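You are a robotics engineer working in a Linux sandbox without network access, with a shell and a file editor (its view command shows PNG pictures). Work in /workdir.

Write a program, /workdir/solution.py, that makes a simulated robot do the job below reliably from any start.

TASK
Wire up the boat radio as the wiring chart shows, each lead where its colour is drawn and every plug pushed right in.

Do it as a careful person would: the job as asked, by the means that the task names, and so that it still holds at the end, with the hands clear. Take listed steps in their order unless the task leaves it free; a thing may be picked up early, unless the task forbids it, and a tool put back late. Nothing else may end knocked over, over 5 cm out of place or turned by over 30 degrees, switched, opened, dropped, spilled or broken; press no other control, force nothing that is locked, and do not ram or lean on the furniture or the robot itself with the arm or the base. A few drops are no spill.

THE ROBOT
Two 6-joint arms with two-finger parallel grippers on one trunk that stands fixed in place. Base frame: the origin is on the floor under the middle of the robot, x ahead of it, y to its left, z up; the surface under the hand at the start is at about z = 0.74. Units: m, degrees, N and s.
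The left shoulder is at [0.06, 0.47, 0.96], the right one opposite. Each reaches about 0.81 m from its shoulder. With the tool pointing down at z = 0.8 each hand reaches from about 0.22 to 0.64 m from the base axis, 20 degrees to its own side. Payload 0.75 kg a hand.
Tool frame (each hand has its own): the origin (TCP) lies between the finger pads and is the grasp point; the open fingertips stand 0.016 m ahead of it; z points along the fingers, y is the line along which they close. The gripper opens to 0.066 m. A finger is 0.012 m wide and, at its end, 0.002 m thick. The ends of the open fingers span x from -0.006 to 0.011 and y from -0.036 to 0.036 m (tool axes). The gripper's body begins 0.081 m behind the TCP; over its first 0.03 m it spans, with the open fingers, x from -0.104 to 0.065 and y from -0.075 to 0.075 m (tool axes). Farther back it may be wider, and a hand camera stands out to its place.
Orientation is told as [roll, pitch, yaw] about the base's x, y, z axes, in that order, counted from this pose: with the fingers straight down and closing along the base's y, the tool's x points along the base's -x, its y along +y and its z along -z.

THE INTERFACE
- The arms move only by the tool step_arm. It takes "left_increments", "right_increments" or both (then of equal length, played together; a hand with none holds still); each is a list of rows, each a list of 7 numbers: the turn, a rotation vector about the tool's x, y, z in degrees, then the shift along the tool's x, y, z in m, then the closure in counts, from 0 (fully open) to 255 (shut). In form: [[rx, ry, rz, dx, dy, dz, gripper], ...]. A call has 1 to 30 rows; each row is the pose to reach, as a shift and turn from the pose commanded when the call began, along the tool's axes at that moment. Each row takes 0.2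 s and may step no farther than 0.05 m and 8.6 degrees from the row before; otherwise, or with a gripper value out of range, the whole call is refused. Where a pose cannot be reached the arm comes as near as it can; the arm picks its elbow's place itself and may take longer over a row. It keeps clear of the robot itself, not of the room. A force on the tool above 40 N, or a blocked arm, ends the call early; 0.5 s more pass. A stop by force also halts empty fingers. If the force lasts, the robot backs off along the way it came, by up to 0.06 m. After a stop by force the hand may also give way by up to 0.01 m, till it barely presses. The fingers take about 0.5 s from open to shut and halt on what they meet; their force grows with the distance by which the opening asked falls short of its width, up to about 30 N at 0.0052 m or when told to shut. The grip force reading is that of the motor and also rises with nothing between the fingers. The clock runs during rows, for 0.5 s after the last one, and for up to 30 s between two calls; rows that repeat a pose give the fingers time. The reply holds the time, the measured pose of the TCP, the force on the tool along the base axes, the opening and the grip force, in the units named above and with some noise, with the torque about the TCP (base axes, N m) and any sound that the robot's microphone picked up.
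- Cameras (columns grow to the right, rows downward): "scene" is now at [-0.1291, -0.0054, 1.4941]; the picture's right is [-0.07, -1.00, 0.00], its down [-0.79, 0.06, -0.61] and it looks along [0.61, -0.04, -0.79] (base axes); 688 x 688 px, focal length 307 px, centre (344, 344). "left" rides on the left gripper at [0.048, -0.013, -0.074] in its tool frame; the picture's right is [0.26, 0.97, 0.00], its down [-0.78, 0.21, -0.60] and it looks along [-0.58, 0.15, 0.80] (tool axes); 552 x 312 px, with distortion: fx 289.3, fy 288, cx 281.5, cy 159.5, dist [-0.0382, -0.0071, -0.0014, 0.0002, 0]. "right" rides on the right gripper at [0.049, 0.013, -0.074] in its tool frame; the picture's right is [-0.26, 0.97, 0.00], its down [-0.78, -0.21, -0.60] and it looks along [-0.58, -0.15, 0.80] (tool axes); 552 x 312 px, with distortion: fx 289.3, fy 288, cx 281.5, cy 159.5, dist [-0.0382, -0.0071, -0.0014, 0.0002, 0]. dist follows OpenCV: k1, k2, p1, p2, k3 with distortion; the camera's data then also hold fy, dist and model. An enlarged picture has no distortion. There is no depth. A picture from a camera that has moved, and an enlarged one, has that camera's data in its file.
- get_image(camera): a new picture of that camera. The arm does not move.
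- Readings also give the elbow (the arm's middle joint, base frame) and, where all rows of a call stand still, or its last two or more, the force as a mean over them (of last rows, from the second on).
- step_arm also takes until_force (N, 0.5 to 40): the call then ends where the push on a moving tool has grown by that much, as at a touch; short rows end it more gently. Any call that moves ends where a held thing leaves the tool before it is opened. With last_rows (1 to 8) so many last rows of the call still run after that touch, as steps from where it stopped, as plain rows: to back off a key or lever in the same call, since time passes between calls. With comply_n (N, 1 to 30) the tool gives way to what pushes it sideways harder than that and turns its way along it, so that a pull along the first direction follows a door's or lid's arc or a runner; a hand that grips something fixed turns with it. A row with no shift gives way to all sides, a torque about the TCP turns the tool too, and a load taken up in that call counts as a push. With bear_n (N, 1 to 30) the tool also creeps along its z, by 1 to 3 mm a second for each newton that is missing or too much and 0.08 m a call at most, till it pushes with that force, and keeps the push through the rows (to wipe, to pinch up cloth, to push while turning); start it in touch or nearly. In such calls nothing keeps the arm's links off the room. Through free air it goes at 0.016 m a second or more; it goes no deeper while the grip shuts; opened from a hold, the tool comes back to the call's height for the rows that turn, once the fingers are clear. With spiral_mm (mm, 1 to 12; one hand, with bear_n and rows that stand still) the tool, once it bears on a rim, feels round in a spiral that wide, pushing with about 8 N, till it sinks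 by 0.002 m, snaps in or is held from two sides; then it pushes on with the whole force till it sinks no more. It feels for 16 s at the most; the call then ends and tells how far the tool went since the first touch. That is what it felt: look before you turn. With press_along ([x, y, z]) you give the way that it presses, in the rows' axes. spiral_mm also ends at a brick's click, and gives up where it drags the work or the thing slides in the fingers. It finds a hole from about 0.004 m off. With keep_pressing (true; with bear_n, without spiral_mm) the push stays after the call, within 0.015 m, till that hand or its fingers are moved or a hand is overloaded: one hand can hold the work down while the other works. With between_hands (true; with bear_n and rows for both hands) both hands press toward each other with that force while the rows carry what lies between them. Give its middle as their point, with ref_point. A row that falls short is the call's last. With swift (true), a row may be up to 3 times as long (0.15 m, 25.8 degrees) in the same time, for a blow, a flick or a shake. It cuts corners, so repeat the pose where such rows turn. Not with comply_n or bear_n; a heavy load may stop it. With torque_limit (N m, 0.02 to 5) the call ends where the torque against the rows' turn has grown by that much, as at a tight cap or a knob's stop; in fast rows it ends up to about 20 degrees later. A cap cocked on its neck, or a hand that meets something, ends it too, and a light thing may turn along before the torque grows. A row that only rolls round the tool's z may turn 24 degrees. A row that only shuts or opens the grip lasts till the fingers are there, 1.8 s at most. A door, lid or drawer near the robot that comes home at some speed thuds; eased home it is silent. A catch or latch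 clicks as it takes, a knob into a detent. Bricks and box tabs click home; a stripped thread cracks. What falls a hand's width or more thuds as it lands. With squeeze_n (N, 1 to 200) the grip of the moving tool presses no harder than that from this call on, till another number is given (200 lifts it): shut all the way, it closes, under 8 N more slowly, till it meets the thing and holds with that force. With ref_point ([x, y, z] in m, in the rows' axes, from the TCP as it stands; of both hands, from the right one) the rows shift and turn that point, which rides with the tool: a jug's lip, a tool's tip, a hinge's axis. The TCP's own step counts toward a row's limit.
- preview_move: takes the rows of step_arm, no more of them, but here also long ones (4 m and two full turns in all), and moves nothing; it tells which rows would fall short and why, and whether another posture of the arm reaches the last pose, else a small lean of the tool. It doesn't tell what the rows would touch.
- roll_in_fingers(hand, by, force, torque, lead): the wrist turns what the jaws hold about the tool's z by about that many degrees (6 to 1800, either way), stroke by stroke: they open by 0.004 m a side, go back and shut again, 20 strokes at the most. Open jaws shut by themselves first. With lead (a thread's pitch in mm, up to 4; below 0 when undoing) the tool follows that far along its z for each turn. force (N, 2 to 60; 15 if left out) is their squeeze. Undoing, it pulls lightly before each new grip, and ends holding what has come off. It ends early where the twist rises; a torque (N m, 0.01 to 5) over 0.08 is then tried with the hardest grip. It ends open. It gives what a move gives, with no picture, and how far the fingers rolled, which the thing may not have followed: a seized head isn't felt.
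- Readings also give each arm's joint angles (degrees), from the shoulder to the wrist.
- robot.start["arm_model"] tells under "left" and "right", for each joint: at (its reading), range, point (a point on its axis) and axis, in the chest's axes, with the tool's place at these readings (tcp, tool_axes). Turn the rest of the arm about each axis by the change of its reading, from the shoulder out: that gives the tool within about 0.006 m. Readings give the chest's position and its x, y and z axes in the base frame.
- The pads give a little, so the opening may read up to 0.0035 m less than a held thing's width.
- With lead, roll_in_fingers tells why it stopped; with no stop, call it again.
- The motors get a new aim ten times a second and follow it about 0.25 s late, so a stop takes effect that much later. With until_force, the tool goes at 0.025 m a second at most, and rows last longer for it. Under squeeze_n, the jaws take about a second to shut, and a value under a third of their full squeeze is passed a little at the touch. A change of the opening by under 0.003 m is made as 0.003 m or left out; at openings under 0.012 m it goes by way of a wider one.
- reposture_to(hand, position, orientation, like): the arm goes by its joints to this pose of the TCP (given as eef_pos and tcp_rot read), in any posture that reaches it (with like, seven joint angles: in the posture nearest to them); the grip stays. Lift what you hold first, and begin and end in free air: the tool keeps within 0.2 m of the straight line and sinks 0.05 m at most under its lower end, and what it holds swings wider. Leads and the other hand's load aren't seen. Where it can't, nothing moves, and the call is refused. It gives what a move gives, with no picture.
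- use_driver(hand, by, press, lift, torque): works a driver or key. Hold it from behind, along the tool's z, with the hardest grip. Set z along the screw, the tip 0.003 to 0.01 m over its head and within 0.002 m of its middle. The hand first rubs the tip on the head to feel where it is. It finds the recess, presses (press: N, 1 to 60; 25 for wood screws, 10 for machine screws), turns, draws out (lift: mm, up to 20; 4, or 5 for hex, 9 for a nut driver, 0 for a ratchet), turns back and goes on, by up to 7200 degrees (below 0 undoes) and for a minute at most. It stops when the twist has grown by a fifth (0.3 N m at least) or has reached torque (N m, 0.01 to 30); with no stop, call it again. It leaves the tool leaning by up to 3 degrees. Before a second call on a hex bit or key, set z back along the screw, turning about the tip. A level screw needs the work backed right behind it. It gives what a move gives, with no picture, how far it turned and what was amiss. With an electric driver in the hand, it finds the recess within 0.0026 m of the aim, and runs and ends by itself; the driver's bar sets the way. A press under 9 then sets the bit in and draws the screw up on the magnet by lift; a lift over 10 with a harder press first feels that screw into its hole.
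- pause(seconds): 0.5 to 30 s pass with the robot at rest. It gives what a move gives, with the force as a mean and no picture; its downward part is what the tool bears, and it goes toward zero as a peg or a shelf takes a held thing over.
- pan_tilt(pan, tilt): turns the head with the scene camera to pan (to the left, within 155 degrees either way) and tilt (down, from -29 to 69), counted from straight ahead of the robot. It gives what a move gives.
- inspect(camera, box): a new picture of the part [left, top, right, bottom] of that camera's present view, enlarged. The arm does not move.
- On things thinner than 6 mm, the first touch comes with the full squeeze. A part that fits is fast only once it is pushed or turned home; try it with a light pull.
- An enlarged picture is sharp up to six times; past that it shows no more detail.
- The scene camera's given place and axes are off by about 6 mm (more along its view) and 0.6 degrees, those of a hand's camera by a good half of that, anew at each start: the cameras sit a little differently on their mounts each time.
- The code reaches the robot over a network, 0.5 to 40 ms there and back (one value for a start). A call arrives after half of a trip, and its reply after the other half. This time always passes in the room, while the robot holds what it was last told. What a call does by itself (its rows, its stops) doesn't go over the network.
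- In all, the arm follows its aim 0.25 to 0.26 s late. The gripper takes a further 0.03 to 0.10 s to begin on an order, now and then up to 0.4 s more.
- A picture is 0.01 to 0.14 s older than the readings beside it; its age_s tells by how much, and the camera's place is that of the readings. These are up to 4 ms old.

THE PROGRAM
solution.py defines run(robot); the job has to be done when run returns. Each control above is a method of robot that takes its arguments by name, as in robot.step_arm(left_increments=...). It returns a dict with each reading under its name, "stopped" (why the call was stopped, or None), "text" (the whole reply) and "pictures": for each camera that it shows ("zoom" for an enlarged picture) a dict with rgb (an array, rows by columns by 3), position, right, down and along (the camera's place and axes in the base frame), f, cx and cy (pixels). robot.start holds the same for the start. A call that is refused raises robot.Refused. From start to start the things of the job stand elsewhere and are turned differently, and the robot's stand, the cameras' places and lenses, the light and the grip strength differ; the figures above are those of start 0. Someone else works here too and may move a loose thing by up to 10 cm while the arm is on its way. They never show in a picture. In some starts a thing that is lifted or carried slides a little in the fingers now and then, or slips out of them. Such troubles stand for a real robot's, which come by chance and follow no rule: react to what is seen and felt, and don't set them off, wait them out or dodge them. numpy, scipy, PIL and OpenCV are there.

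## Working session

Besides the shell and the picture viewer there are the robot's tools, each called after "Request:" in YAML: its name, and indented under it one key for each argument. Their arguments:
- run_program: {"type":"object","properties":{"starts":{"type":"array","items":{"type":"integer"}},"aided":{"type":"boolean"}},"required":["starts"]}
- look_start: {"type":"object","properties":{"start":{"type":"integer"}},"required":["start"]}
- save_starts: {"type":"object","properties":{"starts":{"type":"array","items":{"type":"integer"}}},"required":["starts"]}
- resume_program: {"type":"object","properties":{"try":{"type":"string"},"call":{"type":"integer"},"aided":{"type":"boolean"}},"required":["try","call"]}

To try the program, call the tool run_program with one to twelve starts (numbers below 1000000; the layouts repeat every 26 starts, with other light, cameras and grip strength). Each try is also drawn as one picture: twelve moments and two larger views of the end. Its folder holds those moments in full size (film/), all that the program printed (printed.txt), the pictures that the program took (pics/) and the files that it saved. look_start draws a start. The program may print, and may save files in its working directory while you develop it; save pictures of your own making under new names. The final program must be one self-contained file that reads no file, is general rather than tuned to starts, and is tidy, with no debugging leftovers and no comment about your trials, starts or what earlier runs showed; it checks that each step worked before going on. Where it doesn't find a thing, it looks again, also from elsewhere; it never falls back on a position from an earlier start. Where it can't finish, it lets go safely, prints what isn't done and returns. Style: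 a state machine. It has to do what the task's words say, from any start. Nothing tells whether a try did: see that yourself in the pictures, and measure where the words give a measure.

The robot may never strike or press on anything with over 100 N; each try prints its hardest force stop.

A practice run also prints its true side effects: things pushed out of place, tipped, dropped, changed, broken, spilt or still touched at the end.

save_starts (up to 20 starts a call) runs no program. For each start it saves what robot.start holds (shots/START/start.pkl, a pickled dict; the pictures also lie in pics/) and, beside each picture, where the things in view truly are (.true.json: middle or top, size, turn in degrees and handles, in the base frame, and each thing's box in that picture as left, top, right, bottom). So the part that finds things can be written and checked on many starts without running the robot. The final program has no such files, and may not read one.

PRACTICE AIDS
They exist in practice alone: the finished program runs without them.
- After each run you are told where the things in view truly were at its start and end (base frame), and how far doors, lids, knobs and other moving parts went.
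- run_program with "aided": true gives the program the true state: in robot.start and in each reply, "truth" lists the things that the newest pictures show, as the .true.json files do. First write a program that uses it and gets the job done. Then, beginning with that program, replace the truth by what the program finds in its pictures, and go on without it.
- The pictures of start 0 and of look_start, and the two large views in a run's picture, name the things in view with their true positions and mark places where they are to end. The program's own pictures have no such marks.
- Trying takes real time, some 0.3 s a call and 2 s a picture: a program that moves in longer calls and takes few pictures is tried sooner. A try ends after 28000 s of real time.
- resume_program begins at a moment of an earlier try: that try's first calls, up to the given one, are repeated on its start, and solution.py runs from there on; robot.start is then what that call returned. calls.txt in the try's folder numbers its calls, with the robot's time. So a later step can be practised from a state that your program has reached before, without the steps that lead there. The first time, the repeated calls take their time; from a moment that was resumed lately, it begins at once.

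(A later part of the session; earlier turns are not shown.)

View /workdir/v/m.png

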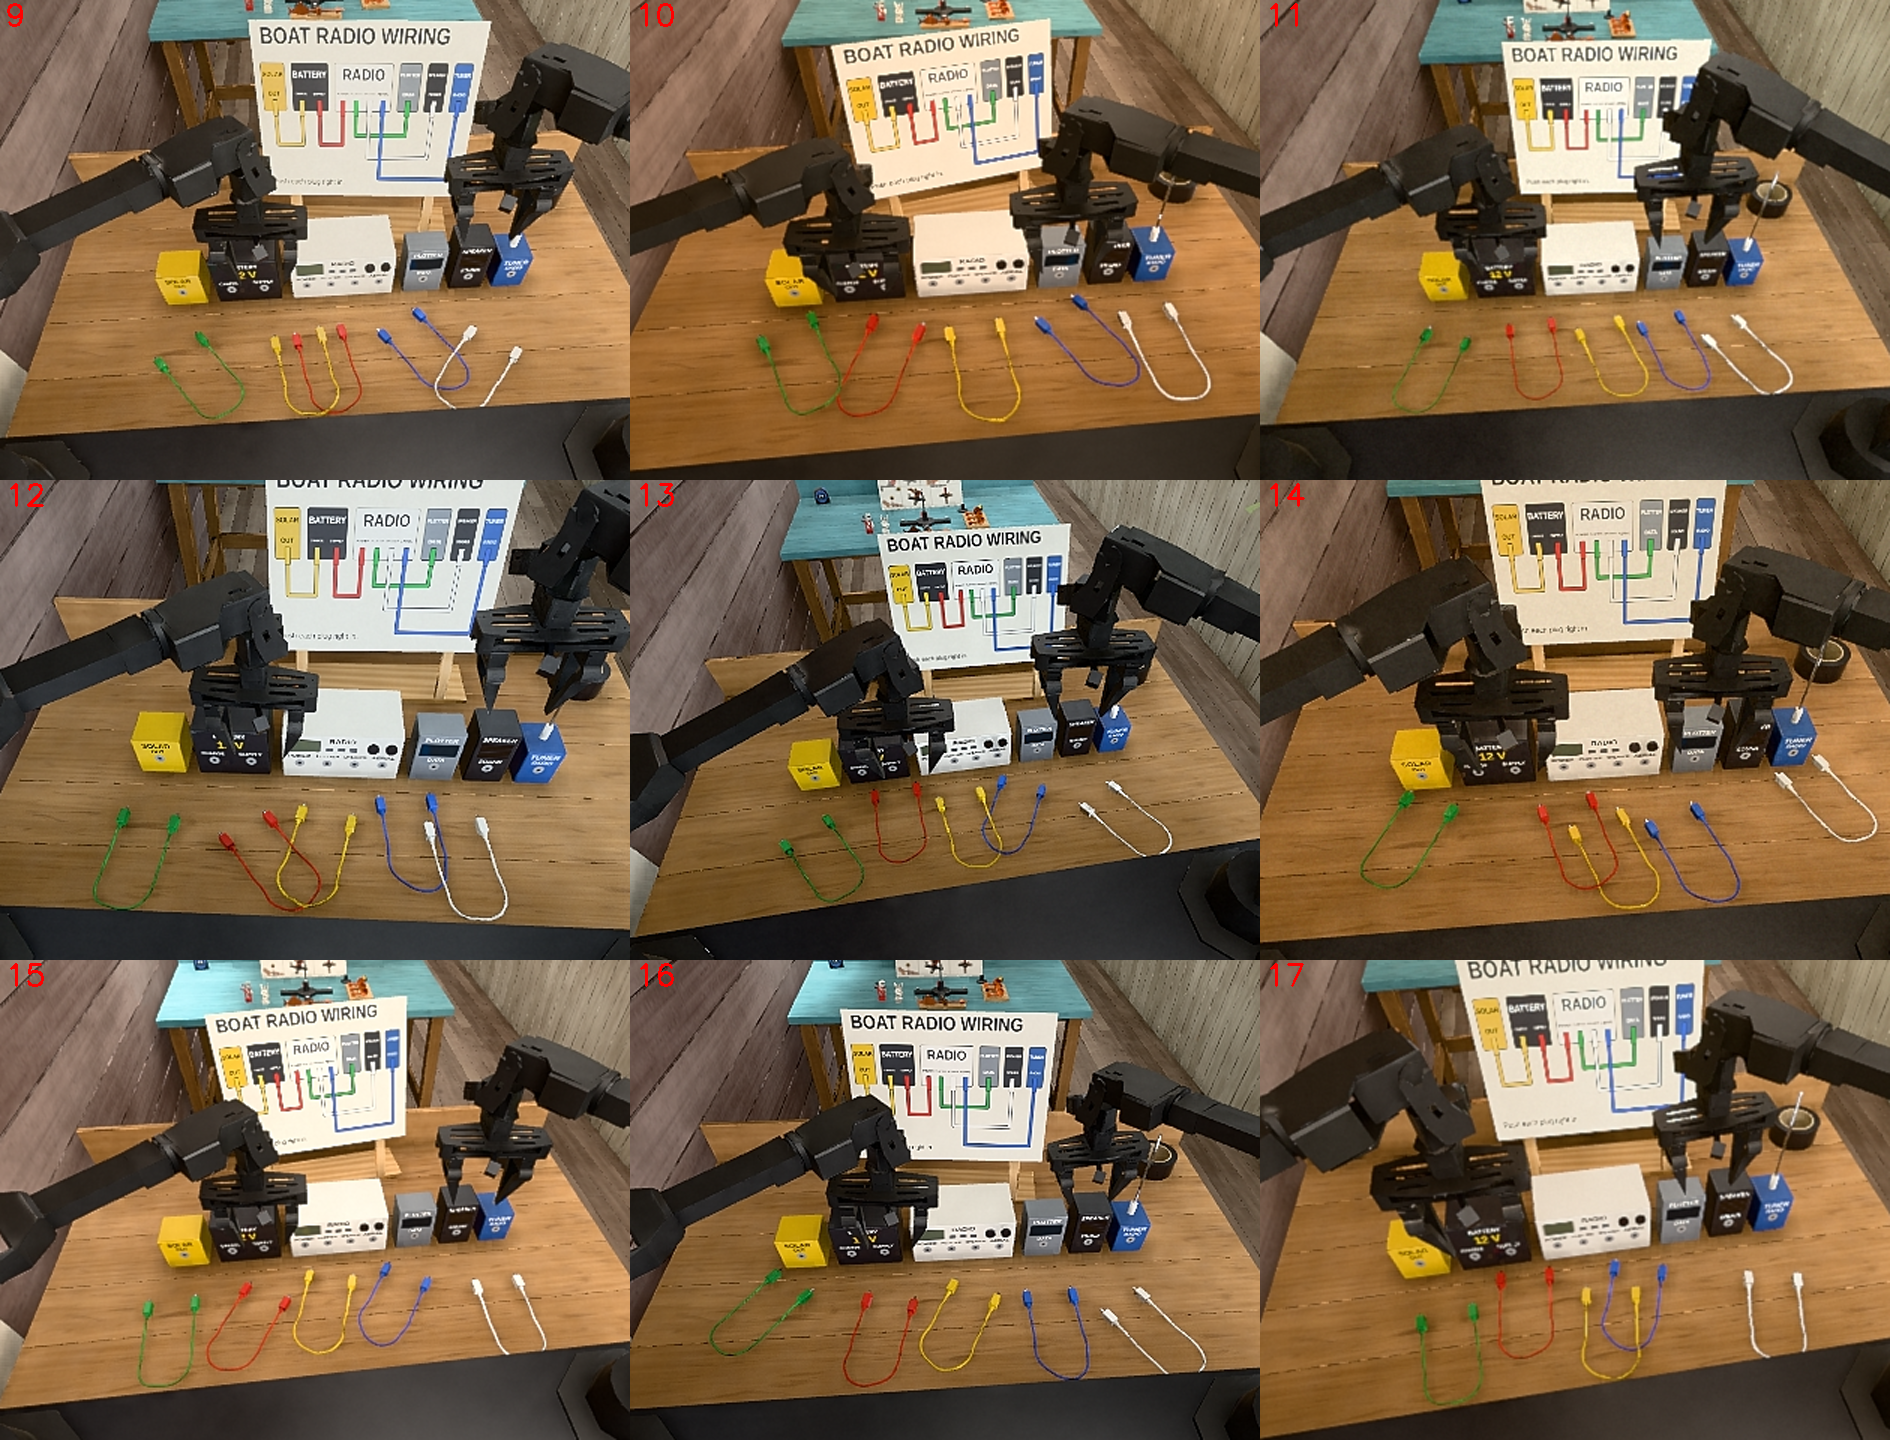

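Request:
run_program:
  starts: [0]
  aided: true

```text
start 0: the program ran to its end; ended at 5 s after 9 calls; force stops 0; side effects: none; picture: runs/003_start0/film.png
truly, at the start (base frame, m): yellow radio lead middle [0.356, -0.187, 0.751]; yellow radio plug middle [0.45, -0.119, 0.748], turned -76.0 degrees; yellow radio plug middle [0.473, -0.212, 0.748], turned -76.0 degrees; red radio lead middle [0.321, 0.059, 0.743]; red radio plug middle [0.44, 0.043, 0.748], turned -122.0 degrees; red radio plug middle [0.39, -0.039, 0.748], turned -122.0 degrees; green radio lead middle [0.363, 0.349, 0.743]; green radio plug middle [0.481, 0.373, 0.748], turned -102.0 degrees; green radio plug middle [0.461, 0.279, 0.748], turned -102.0 degrees; white radio lead middle [0.365, -0.393, 0.743]; white radio plug middle [0.485, -0.392, 0.748], turned -113.0 degrees; white radio plug middle [0.448, -0.48, 0.748], turned -113.0 degrees; blue radio lead middle [0.261, -0.165, 0.743]; blue radio plug middle [0.375, -0.128, 0.748], turned -96.0 degrees; blue radio plug middle [0.365, -0.224, 0.748], turned -96.0 degrees
truly, at the end (base frame, m): yellow radio lead middle [0.356, -0.187, 0.751]; yellow radio plug middle [0.45, -0.119, 0.748], turned -76.0 degrees; yellow radio plug middle [0.473, -0.212, 0.748], turned -76.0 degrees; red radio lead middle [0.321, 0.059, 0.743]; red radio plug middle [0.44, 0.043, 0.748], turned -122.0 degrees; red radio plug middle [0.39, -0.039, 0.748], turned -122.0 degrees; green radio lead middle [0.363, 0.349, 0.743]; green radio plug middle [0.481, 0.373, 0.748], turned -102.0 degrees; green radio plug middle [0.461, 0.279, 0.748], turned -102.0 degrees; white radio lead middle [0.365, -0.393, 0.743]; white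 radio plug middle [0.485, -0.392, 0.748], turned -113.0 degrees; white radio plug middle [0.448, -0.48, 0.748], turned -113.0 degrees; blue radio lead middle [0.261, -0.165, 0.743]; blue radio plug middle [0.375, -0.128, 0.748], turned -96.0 degrees; blue radio plug middle [0.365, -0.224, 0.748], turned -96.0 degrees
t_gripper_width: 0.0661
left_grip_force: 0.0
left_joint angles: [-14.3, -5.7, 0.0, 99.4, 0.4, 87.0, -14.5]
left_elbow: [0.0887, 0.477, 1.264]
right_eef_pos: [0.3763, -0.5492, 1.046]
right_tcp_rot: [0.7, 1.2, 0.2]
right_contact_force: [-4.9, 1.7, -2.9]
right_ft_torque: [0.01, 0.2, -0.02]
right_gripper_width: 0.0661
right_grip_force: 0.0
right_joint angles: [-14.3, -5.3, 0.0, 98.9, 0.3, 87.8, -14.5]
right_elbow: [0.0901, -0.4781, 1.264]
chest position: [-0.0001, 0.0001, 0.9601]
chest axes: [[1.0, 0.0, 0.0], [0.0, 1.0, 0.0], [0.0, 0.0, 1.0]]
head pan, tilt: [-0.1, 45.1]
dict_keys([])
taken
3.82 times; it has an f, cx and cy of its own
{'position': array([-1.2160e-01, -1.0000e-04,  1.5048e+00]), 'right': array([-0.0017, -1.    ,  0.    ]), 'down': array([-0.7077,  0.0012, -0.7065]), 'along': array([ 0.7065, -0.0012, -0.7077]), 'f': 1172.8, 'cx': 347.8, 'cy': 661.2, 'age_s': 0.045, 'rgb': (688, 688, 3)}
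5.93 times; it has an f, cx and cy of its own
{'position': array([-1.2160e-01, -1.0000e-04,  1.5048e+00]), 'right': array([-0.0017, -1.    ,  0.    ]), 'down': array([-0.7077,  0.0012, -0.7065]), 'along': array([ 0.7065, -0.0012, -0.7077]), 'f': 1819.9, 'cx': 676.1, 'cy': 320.3, 'age_s': 0.028, 'rgb': (688, 688, 3)}
5.93 times; it has an f, cx and cy of its own
{'position': array([-1.2160e-01, -1.0000e-04,  1.5048e+00]), 'right': array([-0.0017, -1.    ,  0.    ]), 'down': array([-0.7077,  0.0012, -0.7065]), 'along': array([ 0.7065, -0.0012, -0.7077]), 'f': 1819.9, 'cx': 349.9, 'cy': 320.3, 'age_s': 0.055, 'rgb': (688, 688, 3)}
5.93 times; it has an f, cx and cy of its own
{'position': array([-1.2160e-01, -1.0000e-04,  1.5048e+00]), 'right': array([-0.0017, -1.    ,  0.    ]), 'down': array([-0.7077,  0.0012, -0.7065]), 'along': array([ 0.7065, -0.0012, -0.7077]), 'f': 1819.9, 'cx': -11.9, 'cy': 320.3, 'age_s': 0.038, 'rgb': (688, 688, 3)}
5.93 times; it has an f, cx and cy of its own
{'position': array([-1.2160e-01, -1.0000e-04,  1.5048e+00]), 'right': array([-0.0017, -1.    ,  0.    ]), 'down': array([-0.7077,  0.0012, -0.7065]), 'along': array([ 0.7065, -0.0012, -0.7077]), 'f': 1819.9, 'cx': 349.9, 'cy': 47.4, 'age_s': 0.031, 'rgb': (688, 688, 3)}
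2.02 times; it has an f, cx and cy of its own
{'position': array([-1.2160e-01, -1.0000e-04,  1.5048e+00]), 'right': array([-0.0017, -1.    ,  0.    ]), 'down': array([-0.7077,  0.0012, -0.7065]), 'along': array([ 0.7065, -0.0012, -0.7077]), 'f': 620.9, 'cx': 346.0, 'cy': 285.3, 'age_s': 0.024, 'rgb': (688, 688, 3)}
```

```bash
cd /workdir; ls runs/003_start0 runs/003_start0/pics; cat runs/003_start0/calls.txt; head -30 runs/003_start0/printed.txt; python3 -c "
import cv2,glob,numpy as np
f=sorted(glob.glob('runs/003_start0/pics/*zoom.png'))
im=[cv2.imread(x) for x in f]
cv2.imwrite('v/m.png',np.vstack([np.hstack(im[:3]),np.hstack(im[3:6])]))
"
```

```text
runs/003_start0:
calls.txt
film
film.png
pics
printed.txt
solution.py

runs/003_start0/pics:
000_left.json
000_left.png
000_right.json
000_right.png
000_scene.json
000_scene.png
003_scene.json
003_scene.png
004_zoom.json
004_zoom.png
005_zoom.json
005_zoom.png
006_zoom.json
006_zoom.png
007_zoom.json
007_zoom.png
008_zoom.json
008_zoom.png
009_zoom.json
009_zoom.png
1 3.4 s step_arm
2 4.5 s pan_tilt
3 4.5 s get_image
4 4.6 s inspect
5 4.6 s inspect
6 4.7 s inspect
7 4.7 s inspect
8 4.8 s inspect
9 4.9 s inspect
time_s: 3.4
left_eef_pos: [0.3766, 0.5491, 1.0453]
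left_tcp_rot: [-0.5, 0.5, -0.1]
left_contact_force: [-5.4, -1.6, -4.1]
left_ft_torque: [-0.01, -0.17, 0.01]
left_gripper_width: 0.0661
left_grip_force: 0.0
left_joint angles: [-14.3, -5.7, 0.0, 99.5, 0.4, 87.0, -14.4]
left_elbow: [0.0882, 0.4771, 1.264]
right_eef_pos: [0.3756, -0.5491, 1.046]
right_tcp_rot: [0.7, 1.3, 0.1]
right_contact_force: [-6.2, 1.2, -2.5]
right_ft_torque: [0.0, 0.24, -0.04]
right_gripper_width: 0.0661
right_grip_force: 0.1
right_joint angles: [-14.3, -5.4, 0.0, 99.0, 0.3, 87.9, -14.4]
right_elbow: [0.0901, -0.4781, 1.264]
left joints allow a turn about the tool's z of: [160.0, -190.0]
right joints allow a turn about the tool's z of: [190.0, -160.0]
chest position: [-0.0001, 0.0001, 0.9601]
chest axes: [[1.0, 0.0, 0.0], [0.0, 1.0, 0.0], [0.0, 0.0, 1.0]]
head pan, tilt: [-4.0, 52.6]
dict_keys([])
time_s: 4.5
left_eef_pos: [0.377, 0.5492, 1.0455]
left_tcp_rot: [-0.5, 0.5, -0.1]
left_contact_force: [-5.0, -1.4, -3.7]
left_ft_torque: [0.0, -0.15, -0.01]
left_gripper_width: 0.0661
left_grip_force: 0.0
```

View /workdir/v/m.png

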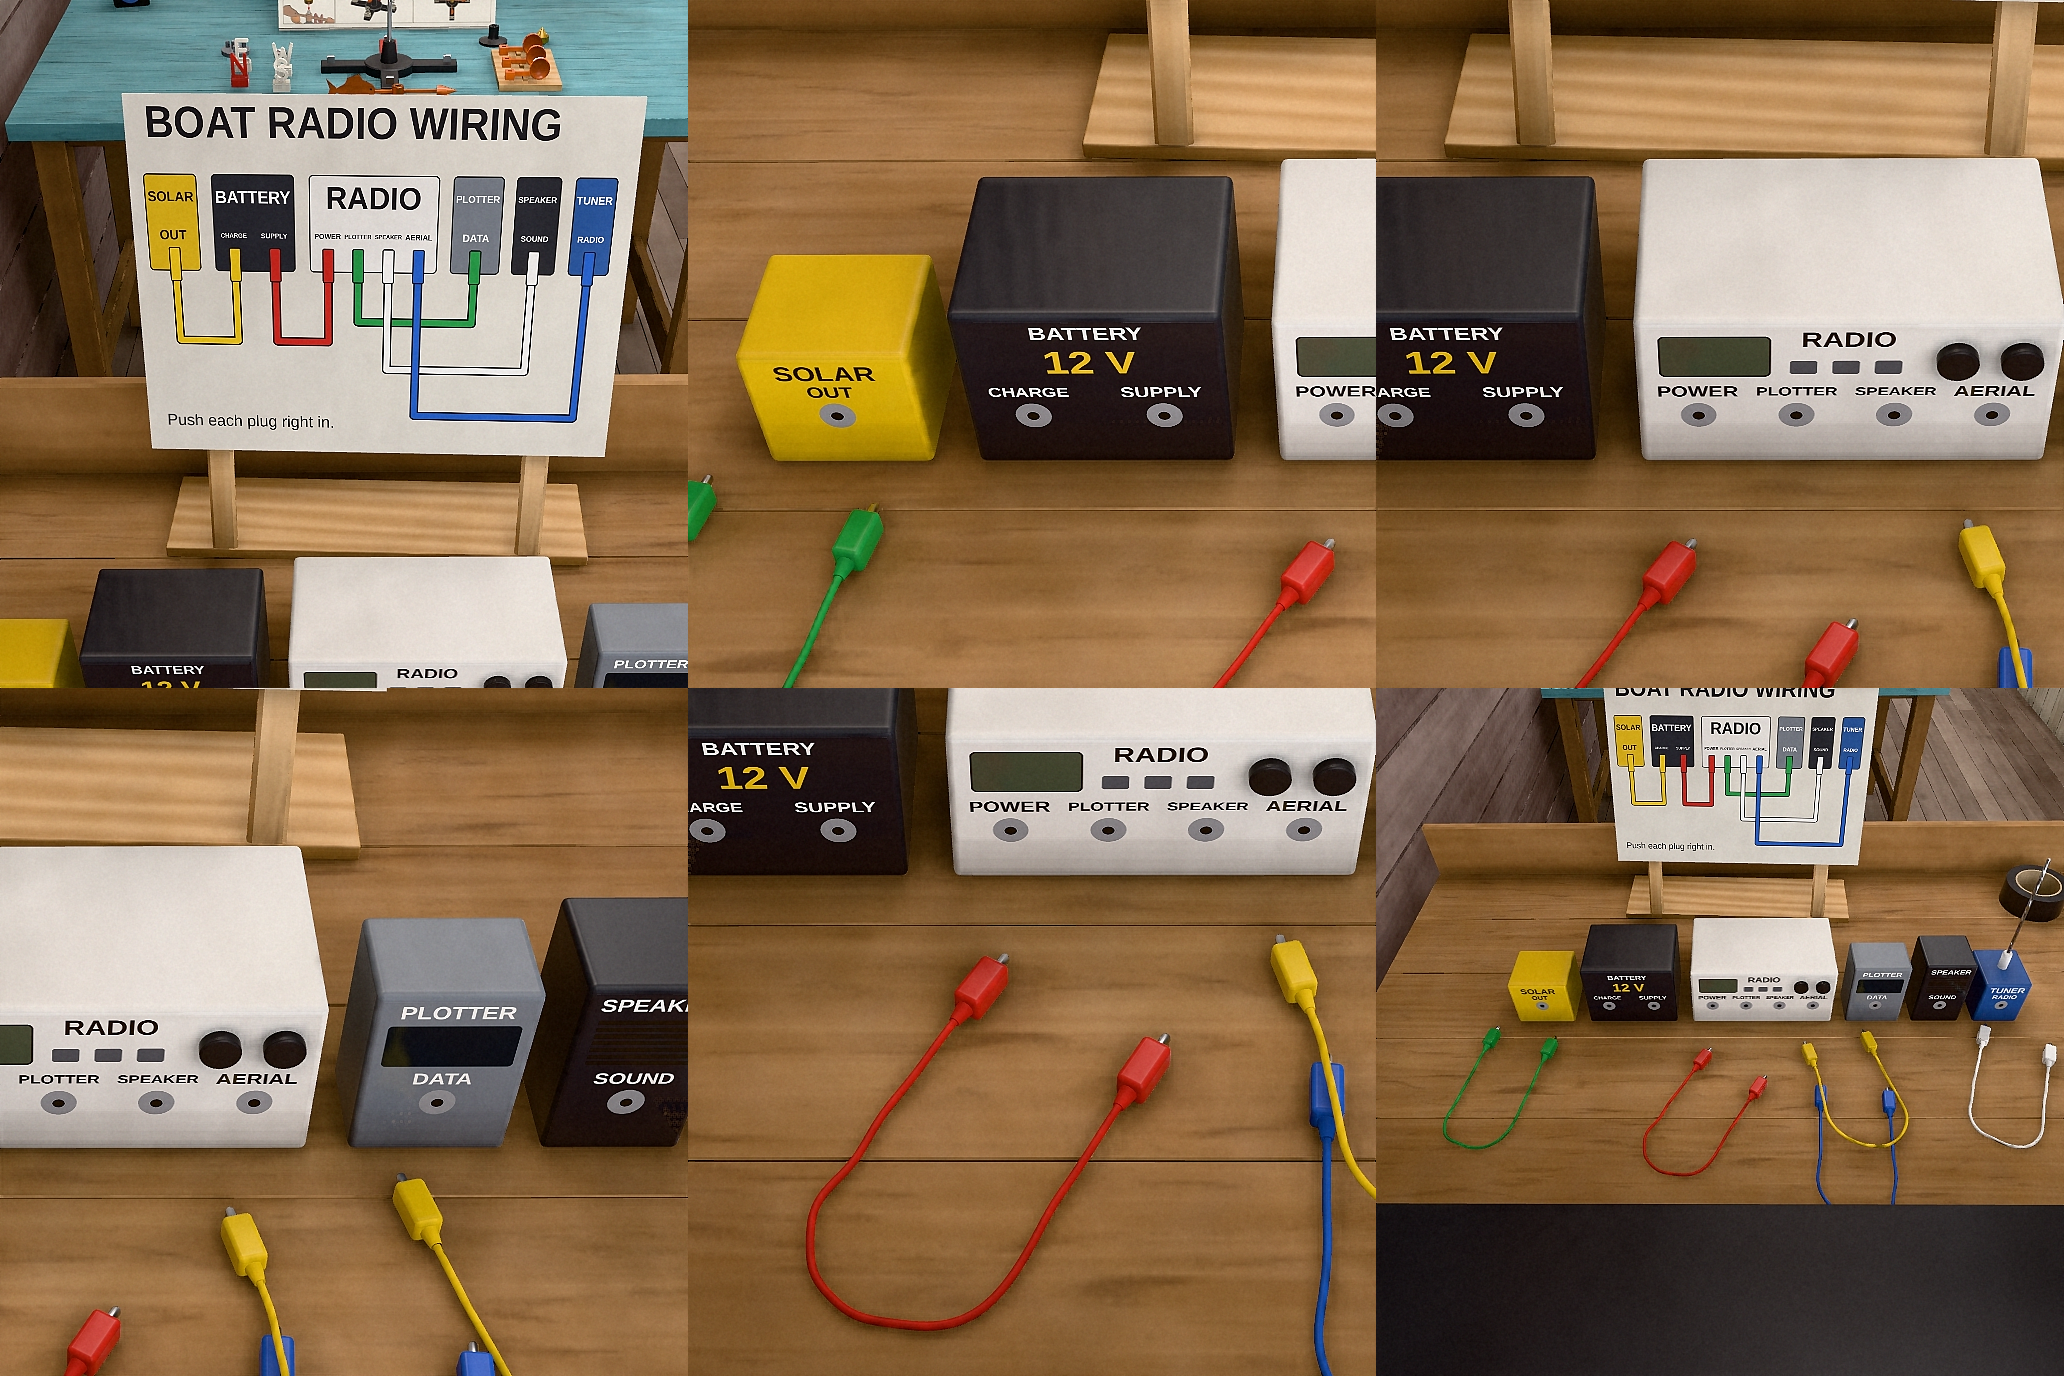

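View /workdir/runs/003_start0/film.png

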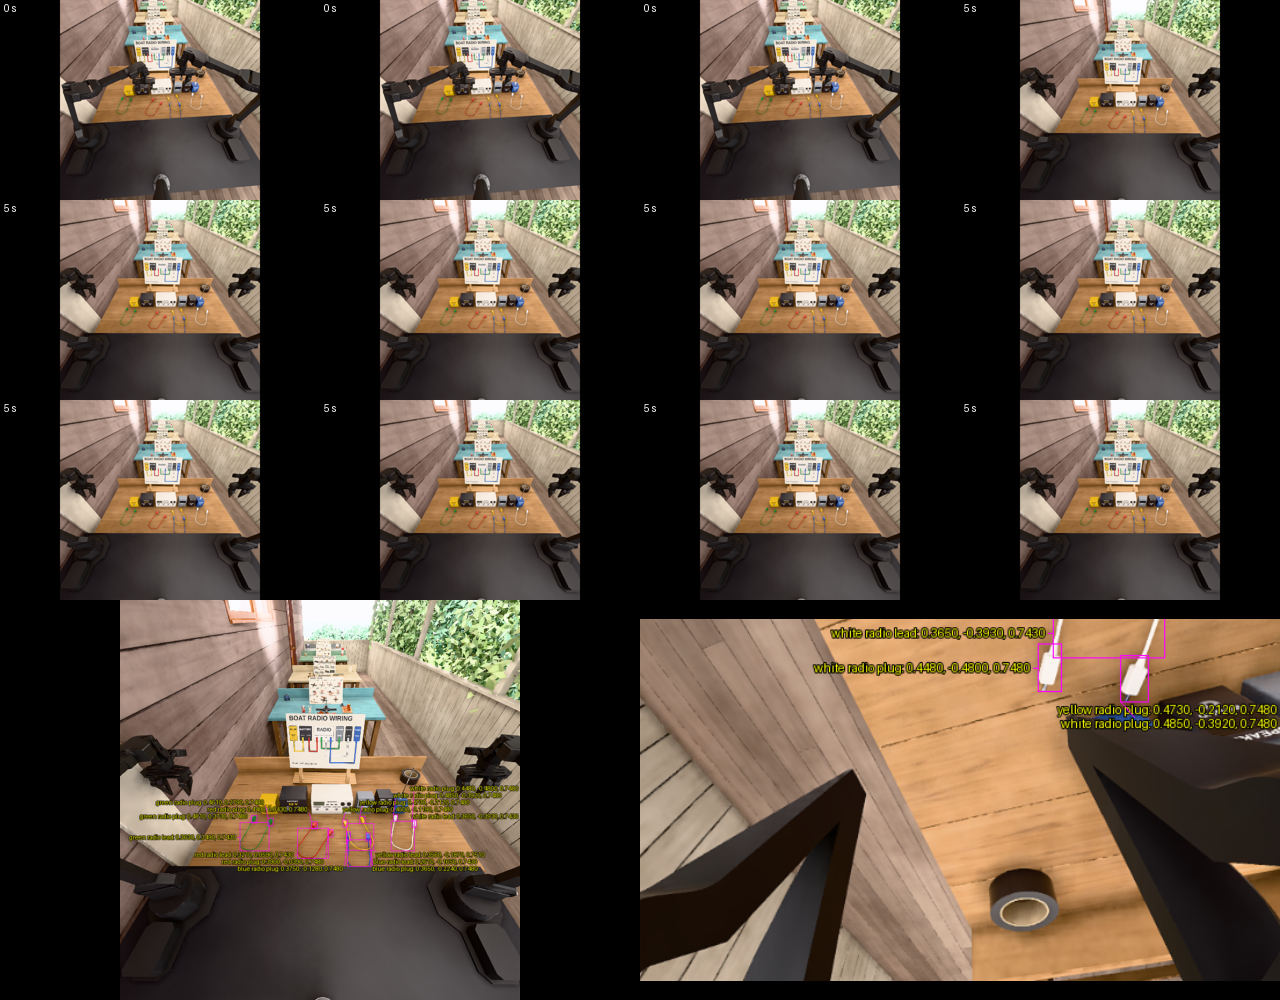

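```bash
cd /workdir; cat > geo0.py <<'E'
import json,numpy as np,cv2
def cam(n):
    c=json.load(open(f'runs/003_start0/pics/{n}_zoom.json')); return {k:np.array(v) for k,v in c.items()}
def ray(c,u,v): return c['along']+c['right']*(u-c['cx'])/c['f']+c['down']*(v-c['cy'])/c['f']
def hit(c,u,v,ax,val):
    d=ray(c,u,v); return c['position']+d*(val-c['position'][ax])/d[ax]
c=cam('005')
for u,v in[(773-688,460),(936-688,460),(981-688,460),(1235-688,460)]: print(hit(c,u,v,2,0.74).round(4))
X=hit(c,981-688,460,2,0.74)[0]
for u,v in[(837-688,416),(1033-688,415),(1164-688,415),(1336-688,415),(737-688,357),(925-688,357),(948-688,315),(1228-688,315)]: print('s',hit(c,u,v,0,X).round(4))
c=cam('006')
for u,v in[(1644-1376,460),(2043-1376,460)]: print(hit(c,u,v,2,0.74).round(4))
for u,v in[(1699-1376,415),(1796-1376,415),(1894-1376,415),(1991-1376,415),(1634-1376,322)]: print('s',hit(c,u,v,0,X).round(4))
c=cam('007')
for u,v in[(350,1146-688),(503,1146-688),(540,1146-688)]: print(hit(c,u,v,2,0.74).round(4))
for u,v in[(437,1102-688),(625,1102-688),(366,990-688),(575,985-688)]: print('s',hit(c,u,v,0,X).round(4))
c=cam('009')
for u,v in[(2001-1376,1005-688)]: print('s',hit(c,u,v,0,X).round(4))
print(hit(c,1700-1376,1204-688,2,0.74))
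c=cam('008')
for u,v in[(1004-688,958-688),(995-688,968-688),(970-688,1003-688),(958-688,1019-688)]: print('p',hit(c,u,v,2,0.748).round(4))
import pickle
for s in range(20):
    t=json.load(open(f'shots/{s}/pics/000_scene.true.json'))
    th=[v for v in t.values() if isinstance(v,list)][0]
    st=pickle.load(open(f'shots/{s}/start.pkl','rb'))
    print(s,' '.join(f"{x['name'][0]}({x['centre'][0]:.2f},{x['centre'][1]:.2f},{x['centre'][2]:.3f},{x['yaw']+90:.0f})" for x in th if 'plug' in x['name']), st['pictures']['scene']['f'],st['pictures']['left']['f'])
E
python3 geo0.py
```

```text
[0.5336 0.3248 0.74  ]
[0.5334 0.2349 0.74  ]
[0.5334 0.2101 0.74  ]
[0.5332 0.07   0.74  ]
s [0.5334 0.282  0.7764]
s [0.5334 0.1766 0.777 ]
s [0.5334 0.1063 0.7769]
s [0.5334 0.0139 0.7767]
s [0.5334 0.3246 0.8223]
s [0.5334 0.2269 0.8221]
s [0.5334 0.21   0.8529]
s [0.5334 0.0679 0.8526]
[0.5331 0.044  0.74  ]
[ 0.5327 -0.1761  0.74  ]
s [0.5334 0.0132 0.7767]
s [ 0.5334 -0.0389  0.7766]
s [ 0.5334 -0.0916  0.7765]
s [ 0.5334 -0.1437  0.7764]
s [0.5334 0.0456 0.8476]
[ 0.5341 -0.201   0.74  ]
[ 0.534  -0.2855  0.74  ]
[ 0.534  -0.3059  0.74  ]
s [ 0.5334 -0.2425  0.777 ]
s [ 0.5334 -0.3436  0.7768]
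s [ 0.5334 -0.1919  0.8614]
s [ 0.5334 -0.2966  0.8648]
s [ 0.5334 -0.4408  0.7773]
[0.22809114 0.02723645 0.74      ]
p [0.4692 0.0166 0.748 ]
p [0.4627 0.0213 0.748 ]
p [0.4402 0.0337 0.748 ]
p [0.4302 0.0396 0.748 ]
0 y(0.45,-0.12,0.748,14) y(0.47,-0.21,0.748,14) r(0.44,0.04,0.748,-32) r(0.39,-0.04,0.748,-32) g(0.48,0.37,0.748,-12) g(0.46,0.28,0.748,-12) w(0.48,-0.39,0.748,-23) w(0.45,-0.48,0.748,-23) b(0.38,-0.13,0.748,-6) b(0.36,-0.22,0.748,-6) 306.8 289.3
1 y(0.42,-0.02,0.748,-17) y(0.39,-0.11,0.748,-16) r(0.40,0.03,0.748,-33) r(0.35,-0.05,0.748,-33) g(0.43,0.24,0.748,23) g(0.47,0.15,0.748,23) w(0.36,-0.31,0.748,1) w(0.36,-0.41,0.748,1) b(0.45,-0.16,0.748,-31) b(0.40,-0.25,0.748,-31) 283.1 289.3
2 y(0.37,0.01,0.748,28) y(0.41,-0.07,0.748,33) r(0.36,0.18,0.748,23) r(0.40,0.09,0.748,23) g(0.42,0.28,0.748,12) g(0.44,0.19,0.748,12) w(0.37,-0.31,0.748,-4) w(0.37,-0.40,0.748,-4) b(0.46,-0.17,0.748,-11) b(0.43,-0.25,0.748,-12) 320.8 289.3
3 y(0.47,-0.12,0.748,-10) y(0.45,-0.21,0.748,-11) r(0.40,0.19,0.748,-2) r(0.39,0.09,0.748,-3) g(0.38,0.24,0.748,1) g(0.38,0.14,0.748,-1) w(0.47,-0.39,0.748,-30) w(0.42,-0.47,0.748,-30) b(0.39,-0.16,0.748,3) b(0.40,-0.25,0.748,3) 271.1 289.3
4 y(0.45,-0.03,0.748,-8) y(0.44,-0.12,0.748,-8) r(0.34,0.14,0.748,17) r(0.37,0.05,0.748,17) g(0.47,0.31,0.748,-14) g(0.45,0.21,0.748,-14) w(0.39,-0.32,0.748,18) w(0.42,-0.41,0.748,18) b(0.42,-0.16,0.748,21) b(0.46,-0.25,0.748,21) 322.3 289.3
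5 y(0.42,0.12,0.748,6) y(0.43,0.02,0.748,7) r(0.38,0.16,0.748,-16) r(0.34,0.07,0.748,-15) g(0.47,0.35,0.748,-26) g(0.42,0.26,0.748,-25) w(0.34,-0.32,0.748,36) w(0.40,-0.39,0.748,36) b(0.42,-0.22,0.748,36) b(0.47,-0.30,0.748,36) 323.3 289.3
6 y(0.46,-0.03,0.748,-6) y(0.45,-0.12,0.748,-6) r(0.44,0.11,0.748,-6) r(0.43,0.01,0.748,-6) g(0.48,0.26,0.748,-12) g(0.46,0.17,0.748,-12) w(0.37,-0.21,0.748,7) w(0.39,-0.31,0.748,7) b(0.31,-0.06,0.748,33) b(0.36,-0.14,0.748,33) 289.3 289.3
7 y(0.46,0.01,0.748,3) y(0.47,-0.08,0.748,3) r(0.42,0.06,0.748,-19) r(0.39,-0.03,0.748,-19) g(0.44,0.32,0.748,22) g(0.48,0.23,0.748,22) w(0.38,-0.31,0.748,34) w(0.43,-0.39,0.748,34) b(0.43,-0.18,0.748,23) b(0.46,-0.27,0.748,23) 331.7 289.3
8 y(0.39,0.00,0.748,24) y(0.42,-0.09,0.748,24) r(0.46,0.12,0.748,1) r(0.46,0.02,0.748,1) g(0.41,0.32,0.748,-38) g(0.35,0.25,0.748,-38) w(0.45,-0.29,0.748,14) w(0.47,-0.39,0.748,14) b(0.32,-0.15,0.748,32) b(0.38,-0.23,0.748,32) 293.9 289.3
9 y(0.39,0.10,0.748,11) y(0.41,0.00,0.748,11) r(0.40,0.05,0.748,11) r(0.41,-0.04,0.748,11) g(0.36,0.33,0.748,38) g(0.42,0.25,0.748,38) w(0.39,-0.31,0.748,-43) w(0.33,-0.39,0.748,-38) b(0.40,-0.13,0.748,32) b(0.45,-0.21,0.748,32) 289.6 289.3
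10 y(0.42,0.00,0.748,7) y(0.43,-0.09,0.748,7) r(0.46,0.15,0.748,-18) r(0.43,0.06,0.748,-21) g(0.43,0.34,0.748,31) g(0.48,0.26,0.748,25) w(0.42,-0.34,0.748,7) w(0.43,-0.43,0.748,7) b(0.42,-0.18,0.748,31) b(0.47,-0.26,0.748,31) 324.9 289.3
11 y(0.39,-0.02,0.748,19) y(0.42,-0.11,0.748,19) r(0.41,0.14,0.748,8) r(0.42,0.05,0.748,8) g(0.41,0.33,0.748,-18) g(0.38,0.24,0.748,-18) w(0.35,-0.30,0.748,31) w(0.40,-0.39,0.748,31) b(0.40,-0.16,0.748,17) b(0.43,-0.25,0.748,17) 267.3 289.3
12 y(0.42,0.02,0.748,-14) y(0.40,-0.07,0.748,-12) r(0.36,0.15,0.748,39) r(0.41,0.08,0.748,37) g(0.40,0.35,0.748,-7) g(0.39,0.25,0.748,-7) w(0.39,-0.21,0.748,7) w(0.41,-0.31,0.748,9) b(0.45,-0.13,0.748,7) b(0.46,-0.22,0.748,6) 332.7 289.3
13 y(0.42,0.02,0.748,9) y(0.44,-0.07,0.748,9) r(0.47,0.17,0.748,4) r(0.47,0.07,0.748,4) g(0.36,0.35,0.748,32) g(0.42,0.27,0.748,32) w(0.35,-0.30,0.748,31) w(0.40,-0.38,0.748,31) b(0.46,-0.13,0.748,-27) b(0.42,-0.21,0.748,-27) 272.8 289.3
14 y(0.38,0.01,0.748,20) y(0.42,-0.07,0.748,20) r(0.43,0.07,0.748,15) r(0.46,-0.02,0.748,15) g(0.49,0.33,0.748,-24) g(0.45,0.24,0.748,-24) w(0.48,-0.40,0.748,25) w(0.52,-0.48,0.748,25) b(0.38,-0.13,0.748,20) b(0.42,-0.22,0.748,20) 331.8 289.3
15 y(0.45,0.02,0.748,-16) y(0.42,-0.07,0.748,-15) r(0.43,0.16,0.748,-29) r(0.39,0.08,0.748,-29) g(0.41,0.36,0.748,2) g(0.41,0.27,0.748,2) w(0.38,-0.34,0.748,2) w(0.39,-0.43,0.748,2) b(0.45,-0.15,0.748,-32) b(0.40,-0.23,0.748,-32) 283.3 289.3
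16 y(0.44,-0.02,0.748,-28) y(0.40,-0.11,0.748,-27) r(0.42,0.15,0.748,-13) r(0.40,0.06,0.748,-13) g(0.49,0.36,0.748,-38) g(0.43,0.28,0.748,-38) w(0.34,-0.33,0.748,30) w(0.39,-0.41,0.748,30) b(0.40,-0.17,0.748,1) b(0.40,-0.27,0.748,1) 295.5 289.3
17 y(0.41,-0.01,0.748,-8) y(0.40,-0.11,0.748,-8) r(0.48,0.15,0.748,-3) r(0.47,0.05,0.748,-3) g(0.40,0.30,0.748,5) g(0.41,0.20,0.748,5) w(0.40,-0.33,0.748,-13) w(0.37,-0.43,0.748,-13) b(0.47,-0.08,0.748,-17) b(0.44,-0.17,0.748,-17) 310.7 289.3
18 y(0.46,0.11,0.748,-5) y(0.48,0.01,0.748,-7) r(0.48,0.06,0.748,-17) r(0.43,-0.02,0.748,-18) g(0.41,0.25,0.748,27) g(0.45,0.17,0.748,24) w(0.42,-0.22,0.748,-10) w(0.40,-0.32,0.748,-10) b(0.36,-0.05,0.748,14) b(0.39,-0.14,0.748,14) 292.2 289.3
19 y(0.47,0.10,0.748,-27) y(0.42,0.02,0.748,-27) r(0.37,0.14,0.748,-11) r(0.35,0.05,0.748,-11) g(0.36,0.20,0.748,6) g(0.38,0.10,0.748,6) w(0.40,-0.22,0.748,11) w(0.42,-0.31,0.748,11) b(0.37,-0.08,0.748,-11) b(0.35,-0.17,0.748,-11) 320.3 289.3
```

```bash
cd /workdir; cat > lib0.py <<'E'
import numpy as np, cv2, pickle, os
from scipy.spatial.transform import Rotation as Rot
np.set_printoptions(precision=4,suppress=True,linewidth=200)
R0=np.diag([-1.,1,-1])
def Rx(a): return Rot.from_euler('x',a,degrees=True).as_matrix()
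def Ry(a): return Rot.from_euler('y',a,degrees=True).as_matrix()
def Rz(a): return Rot.from_euler('z',a,degrees=True).as_matrix()
def tool(yaw,pitch,roll=0): return Rz(yaw)@Rx(roll)@Ry(-pitch)@R0
def rv(R): return Rot.from_matrix(R).as_rotvec(degrees=True)
def proj(p,P):
    d=np.array(P)-p['position']; z=d@p['along']
    return p['cx']+p['f']*(d@p['right'])/z, p['cy']+p['f']*(d@p['down'])/z
class B:
    def __init__(s,robot,grip=None):
        s.robot=robot; s.r=robot.start; s.grip=grip or {'left':0,'right':0}; s.log=[]; s.truth=robot.start.get('truth')
    def call(s,name,**k):
        r=getattr(s.robot,name)(**k)
        if 'left_eef_pos' in r: s.r=r
        if r.get('truth'): s.truth=r['truth']
        s.log.append((name,k,{a:b for a,b in r.items() if a!='pictures'},{c:{a:b for a,b in p.items() if a!='rgb'} for c,p in r.get('pictures',{}).items()}))
        return r
    def save(s): pickle.dump(s.log,open('log.pkl','wb'))
    def pose(s,h):
        return np.array(s.r[h+'_eef_pos']), Rot.from_euler('xyz',s.r[h+'_tcp_rot'],degrees=True).as_matrix()@R0
    def show(s,h,tag=''):
        r=s.r; print(len(s.log),tag,'t',r['time_s'],np.array(r[h+'_eef_pos']),r[h+'_tcp_rot'],'F',r[h+'_contact_force'],'w',r[h+'_gripper_width'],r[h+'_grip_force'],r['stopped'])
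    def rows(s,h,P=None,R=None,step=0.03,ang=7,hold=0):
        p,Rc=s.pose(h)
        d=np.zeros(3) if P is None else Rc.T@(np.array(P)-p)
        w=np.zeros(3) if R is None else rv(Rc.T@R)
        n=int(min(30-hold,max(1,np.ceil(max(np.linalg.norm(d)/step,np.linalg.norm(w)/ang)))))
        return [[*map(float,w*min(1,(i+1)/n)),*map(float,d*min(1,(i+1)/n)),int(s.grip[h])] for i in range(n+hold)]
    def move(s,h,P=None,R=None,step=0.03,ang=7,hold=0,tag='mv',**k):
        r=s.call('step_arm',**{h+'_increments':s.rows(h,P,R,step,ang,hold)},**k); s.show(h,tag); return r
    def goto(s,h,P,R,n=2,**k):
        for i in range(n): s.move(h,P,R,**k)
    def shift(s,h,d,**k): return s.move(h,s.pose(h)[0]+np.array(d),None,**k)
    def setgrip(s,h,g,**k):
        s.grip[h]=g; return s.move(h,hold=1,tag='grip',**k)
    def pic(s,c): return s.call('get_image',camera=c)['pictures'][c]
    def zoom(s,c,box): return s.call('inspect',camera=c,box=[int(b) for b in box])['pictures']['zoom']
    def plugs(s,col): return [t for t in s.truth if t['name']==col+' radio plug']
    def tp(s,col):
        for t in s.plugs(col): print('     truth',t['centre'],t['yaw'],t.get('tilt'),t.get('foot_top_z'),{k:v for k,v in t.items() if k not in('name','centre','yaw','tilt','box','size','foot_top_z')})
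E
cat > exp.py <<'E'
def run(robot):
    b=B(robot)
    print(os.getcwd(), os.path.exists('/workdir/lib0.py'))
    print(type(b.truth))
    b.move('right',[0.33,-0.5,1.03],tool(0,0),step=0.045)
    h='left'
    t=b.plugs('red')[0]; c=np.array(t['centre']); yaw=t['yaw']+90
    R=tool(yaw,30)
    b.grip[h]=110
    b.goto(h,c+[0,0,0.10],R)
    b.pic(h); b.tp('red')
    b.goto(h,c+[0,0,0.04],R)
    b.pic(h)
    b.goto(h,c+[0,0,0.015],R)
    b.pic(h)
    sc=b.pic('scene'); u,v=proj(sc,c); b.zoom('scene',[u-58,v-58,u+58,v+58])
    for i in range(7):
        b.shift(h,[0,0,-0.003],hold=2)
    b.pic(h); b.tp('red')
    b.save()
E
cat lib0.py exp.py > solution.py
```

```text
(no output)
```

Request:
run_program:
  starts: [0]
  aided: true

```text
start 0: the program ran to its end; ended at 17 s after 20 calls; force stops 0; side effects: none; picture: runs/004_start0/film.png
truly, at the start (base frame, m): yellow radio lead middle [0.356, -0.187, 0.751]; yellow radio plug middle [0.45, -0.119, 0.748], turned -76.0 degrees; yellow radio plug middle [0.473, -0.212, 0.748], turned -76.0 degrees; red radio lead middle [0.321, 0.059, 0.743]; red radio plug middle [0.44, 0.043, 0.748], turned -122.0 degrees; red radio plug middle [0.39, -0.039, 0.748], turned -122.0 degrees; green radio lead middle [0.363, 0.349, 0.743]; green radio plug middle [0.481, 0.373, 0.748], turned -102.0 degrees; green radio plug middle [0.461, 0.279, 0.748], turned -102.0 degrees; white radio lead middle [0.365, -0.393, 0.743]; white radio plug middle [0.485, -0.392, 0.748], turned -113.0 degrees; white radio plug middle [0.448, -0.48, 0.748], turned -113.0 degrees; blue radio lead middle [0.261, -0.165, 0.743]; blue radio plug middle [0.375, -0.128, 0.748], turned -96.0 degrees; blue radio plug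 middle [0.365, -0.224, 0.748], turned -96.0 degrees
truly, at the end (base frame, m): yellow radio lead middle [0.356, -0.187, 0.751]; yellow radio plug middle [0.45, -0.119, 0.748], turned -76.0 degrees; yellow radio plug middle [0.473, -0.212, 0.748], turned -76.0 degrees; red radio lead middle [0.321, 0.059, 0.743]; red radio plug middle [0.44, 0.043, 0.748], turned -122.0 degrees; red radio plug middle [0.39, -0.039, 0.748], turned -122.0 degrees; green radio lead middle [0.363, 0.349, 0.743]; green radio plug middle [0.481, 0.373, 0.748], turned -102.0 degrees; green radio plug middle [0.461, 0.279, 0.748], turned -102.0 degrees; white radio lead middle [0.365, -0.393, 0.743]; white radio plug middle [0.485, -0.392, 0.748], turned -113.0 degrees; white radio plug middle [0.448, -0.48, 0.748], turned -113.0 degrees; blue radio lead middle [0.261, -0.165, 0.743]; blue radio plug middle [0.375, -0.128, 0.748], turned -96.0 degrees; blue radio plug middle [0.365, -0.224, 0.748], turned -96.0 degrees; wiring chart middle [0.829, -0.014, 0.948], turned -92.0 degrees
/workdir/runs/004_start0 True
<class 'list'>
1 mv t 2.2 [ 0.3289 -0.4993  1.0307] [0.7, -0.1, -0.3] F [2.1, -0.1, 3.1] w 0.0661 0.1 None
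2 mv t 4.1 [0.44   0.0403 0.8548] [-0.5, -30.1, -31.4] F [1.2, -1.7, 2.2] w 0.0381 0.0 None
3 mv t 4.9 [0.441  0.0417 0.8485] [0.2, -30.5, -32.5] F [0.9, -0.7, 1.6] w 0.0381 0.0 None
     truth [0.44, 0.043, 0.748] -122.0 90 [0.74, 0.756] {}
     truth [0.39, -0.039, 0.748] -122.0 90 [0.74, 0.756] {}
5 mv t 6.1 [0.4391 0.045  0.7883] [-0.2, -30.1, -31.6] F [0.8, -1.1, 2.4] w 0.0381 0.2 None
6 mv t 6.8 [0.4382 0.0461 0.7847] [0.2, -29.6, -32.2] F [-3.7, 3.5, 2.0] w 0.0381 0.1 None
8 mv t 7.6 [0.4383 0.0458 0.7619] [0.4, -29.2, -32.3] F [-4.7, 6.1, 2.6] w 0.0381 0.0 None
9 mv t 8.4 [0.441  0.0417 0.7628] [-0.3, -30.3, -31.8] F [-3.0, 4.8, 2.5] w 0.0381 0.1 None
13 mv t 9.7 [0.441  0.0415 0.76  ] [-0.3, -30.4, -31.8] F [-3.8, 5.0, 3.2] w 0.0381 0.1 None
14 mv t 10.8 [0.4417 0.0408 0.7598] [-0.2, -30.5, -31.9] F [-6.1, 7.5, 7.8] w 0.0378 0.0 None
15 mv t 12.0 [0.4423 0.0394 0.7594] [-0.2, -30.8, -32.1] F [-7.7, 9.1, 10.8] w 0.0378 0.0 None
16 mv t 13.1 [0.4428 0.0385 0.7596] [-0.3, -31.0, -32.2] F [-9.8, 10.8, 16.0] w 0.0374 0.1 None
17 mv t 14.3 [0.4436 0.0372 0.7594] [-0.3, -31.3, -32.2] F [-10.0, 12.3, 18.7] w 0.0374 0.2 None
18 mv t 15.4 [0.4444 0.0364 0.7593] [-0.3, -31.6, -32.4] F [-12.6, 14.9, 20.8] w 0.0374 0.2 None
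19 mv t 16.6 [0.445  0.0353 0.7594] [-0.3, -31.9, -32.4] F [-14.5, 15.7, 23.7] w 0.0371 0.1 None
     truth [0.44, 0.043, 0.748] -122.0 90 [0.74, 0.756] {}
     truth [0.39, -0.039, 0.748] -122.0 90 [0.74, 0.756] {}
```

```bash
cd /workdir; cat > mp.py <<'E'
import cv2,glob,numpy as np,sys
# usage: mp.py run cols scale names...
run=glob.glob(f'runs/{sys.argv[1]}*')[0]; cols=int(sys.argv[2]); W=int(sys.argv[3])
fs=[]
for n in sys.argv[4:]:
    fs+=sorted(glob.glob(f'{run}/{n}' if '/' in n else f'{run}/pics/{n}*.png'))
ims=[]
for f in fs:
    im=cv2.imread(f); im=cv2.resize(im,(W,int(im.shape[0]*W/im.shape[1])),interpolation=cv2.INTER_AREA if W<im.shape[1] else cv2.INTER_CUBIC)
    cv2.putText(im,f.split('/')[-1][:-4],(3,14),0,0.5,(255,0,255),1); ims.append(im)
rows=[]
for i in range(0,len(ims),cols):
    r=ims[i:i+cols]; H=max(x.shape[0] for x in r)
    r=[np.pad(x,((0,H-x.shape[0]),(0,0),(0,0))) for x in r]+[np.zeros((H,W,3),np.uint8)]*(cols-len(r))
    rows.append(np.hstack(r))
cv2.imwrite('v/m.png',np.vstack(rows))
E
python3 mp.py 004 2 700 004 007 010 020 012
```

```text
(no output)
```

View /workdir/v/m.png

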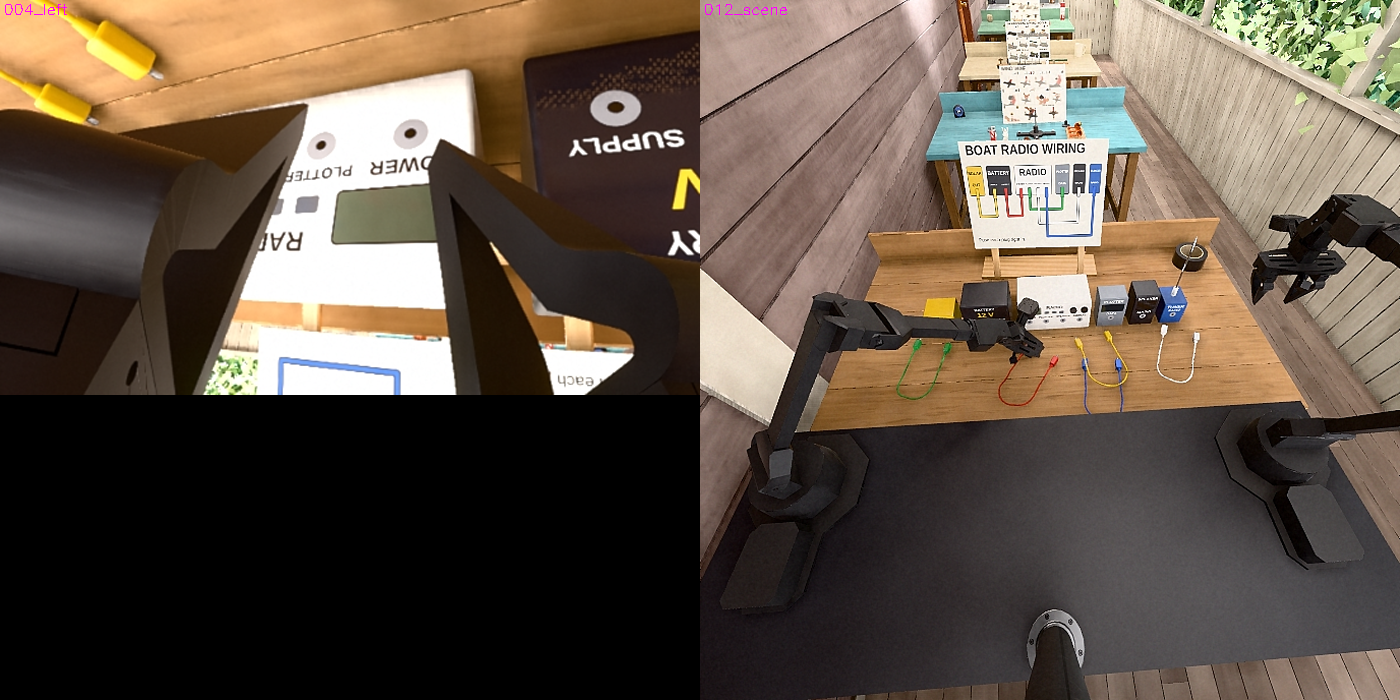

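```bash
cd /workdir; ls runs/004_start0/pics/*.png; python3 mp.py 004 2 600 '00[5-9]' '01[0-1]' '01[3-9]' 02
```

```text
runs/004_start0/pics/000_left.png
runs/004_start0/pics/000_right.png
runs/004_start0/pics/000_scene.png
runs/004_start0/pics/004_left.png
runs/004_start0/pics/008_left.png
runs/004_start0/pics/011_left.png
runs/004_start0/pics/012_scene.png
runs/004_start0/pics/013_zoom.png
runs/004_start0/pics/022_left.png
```

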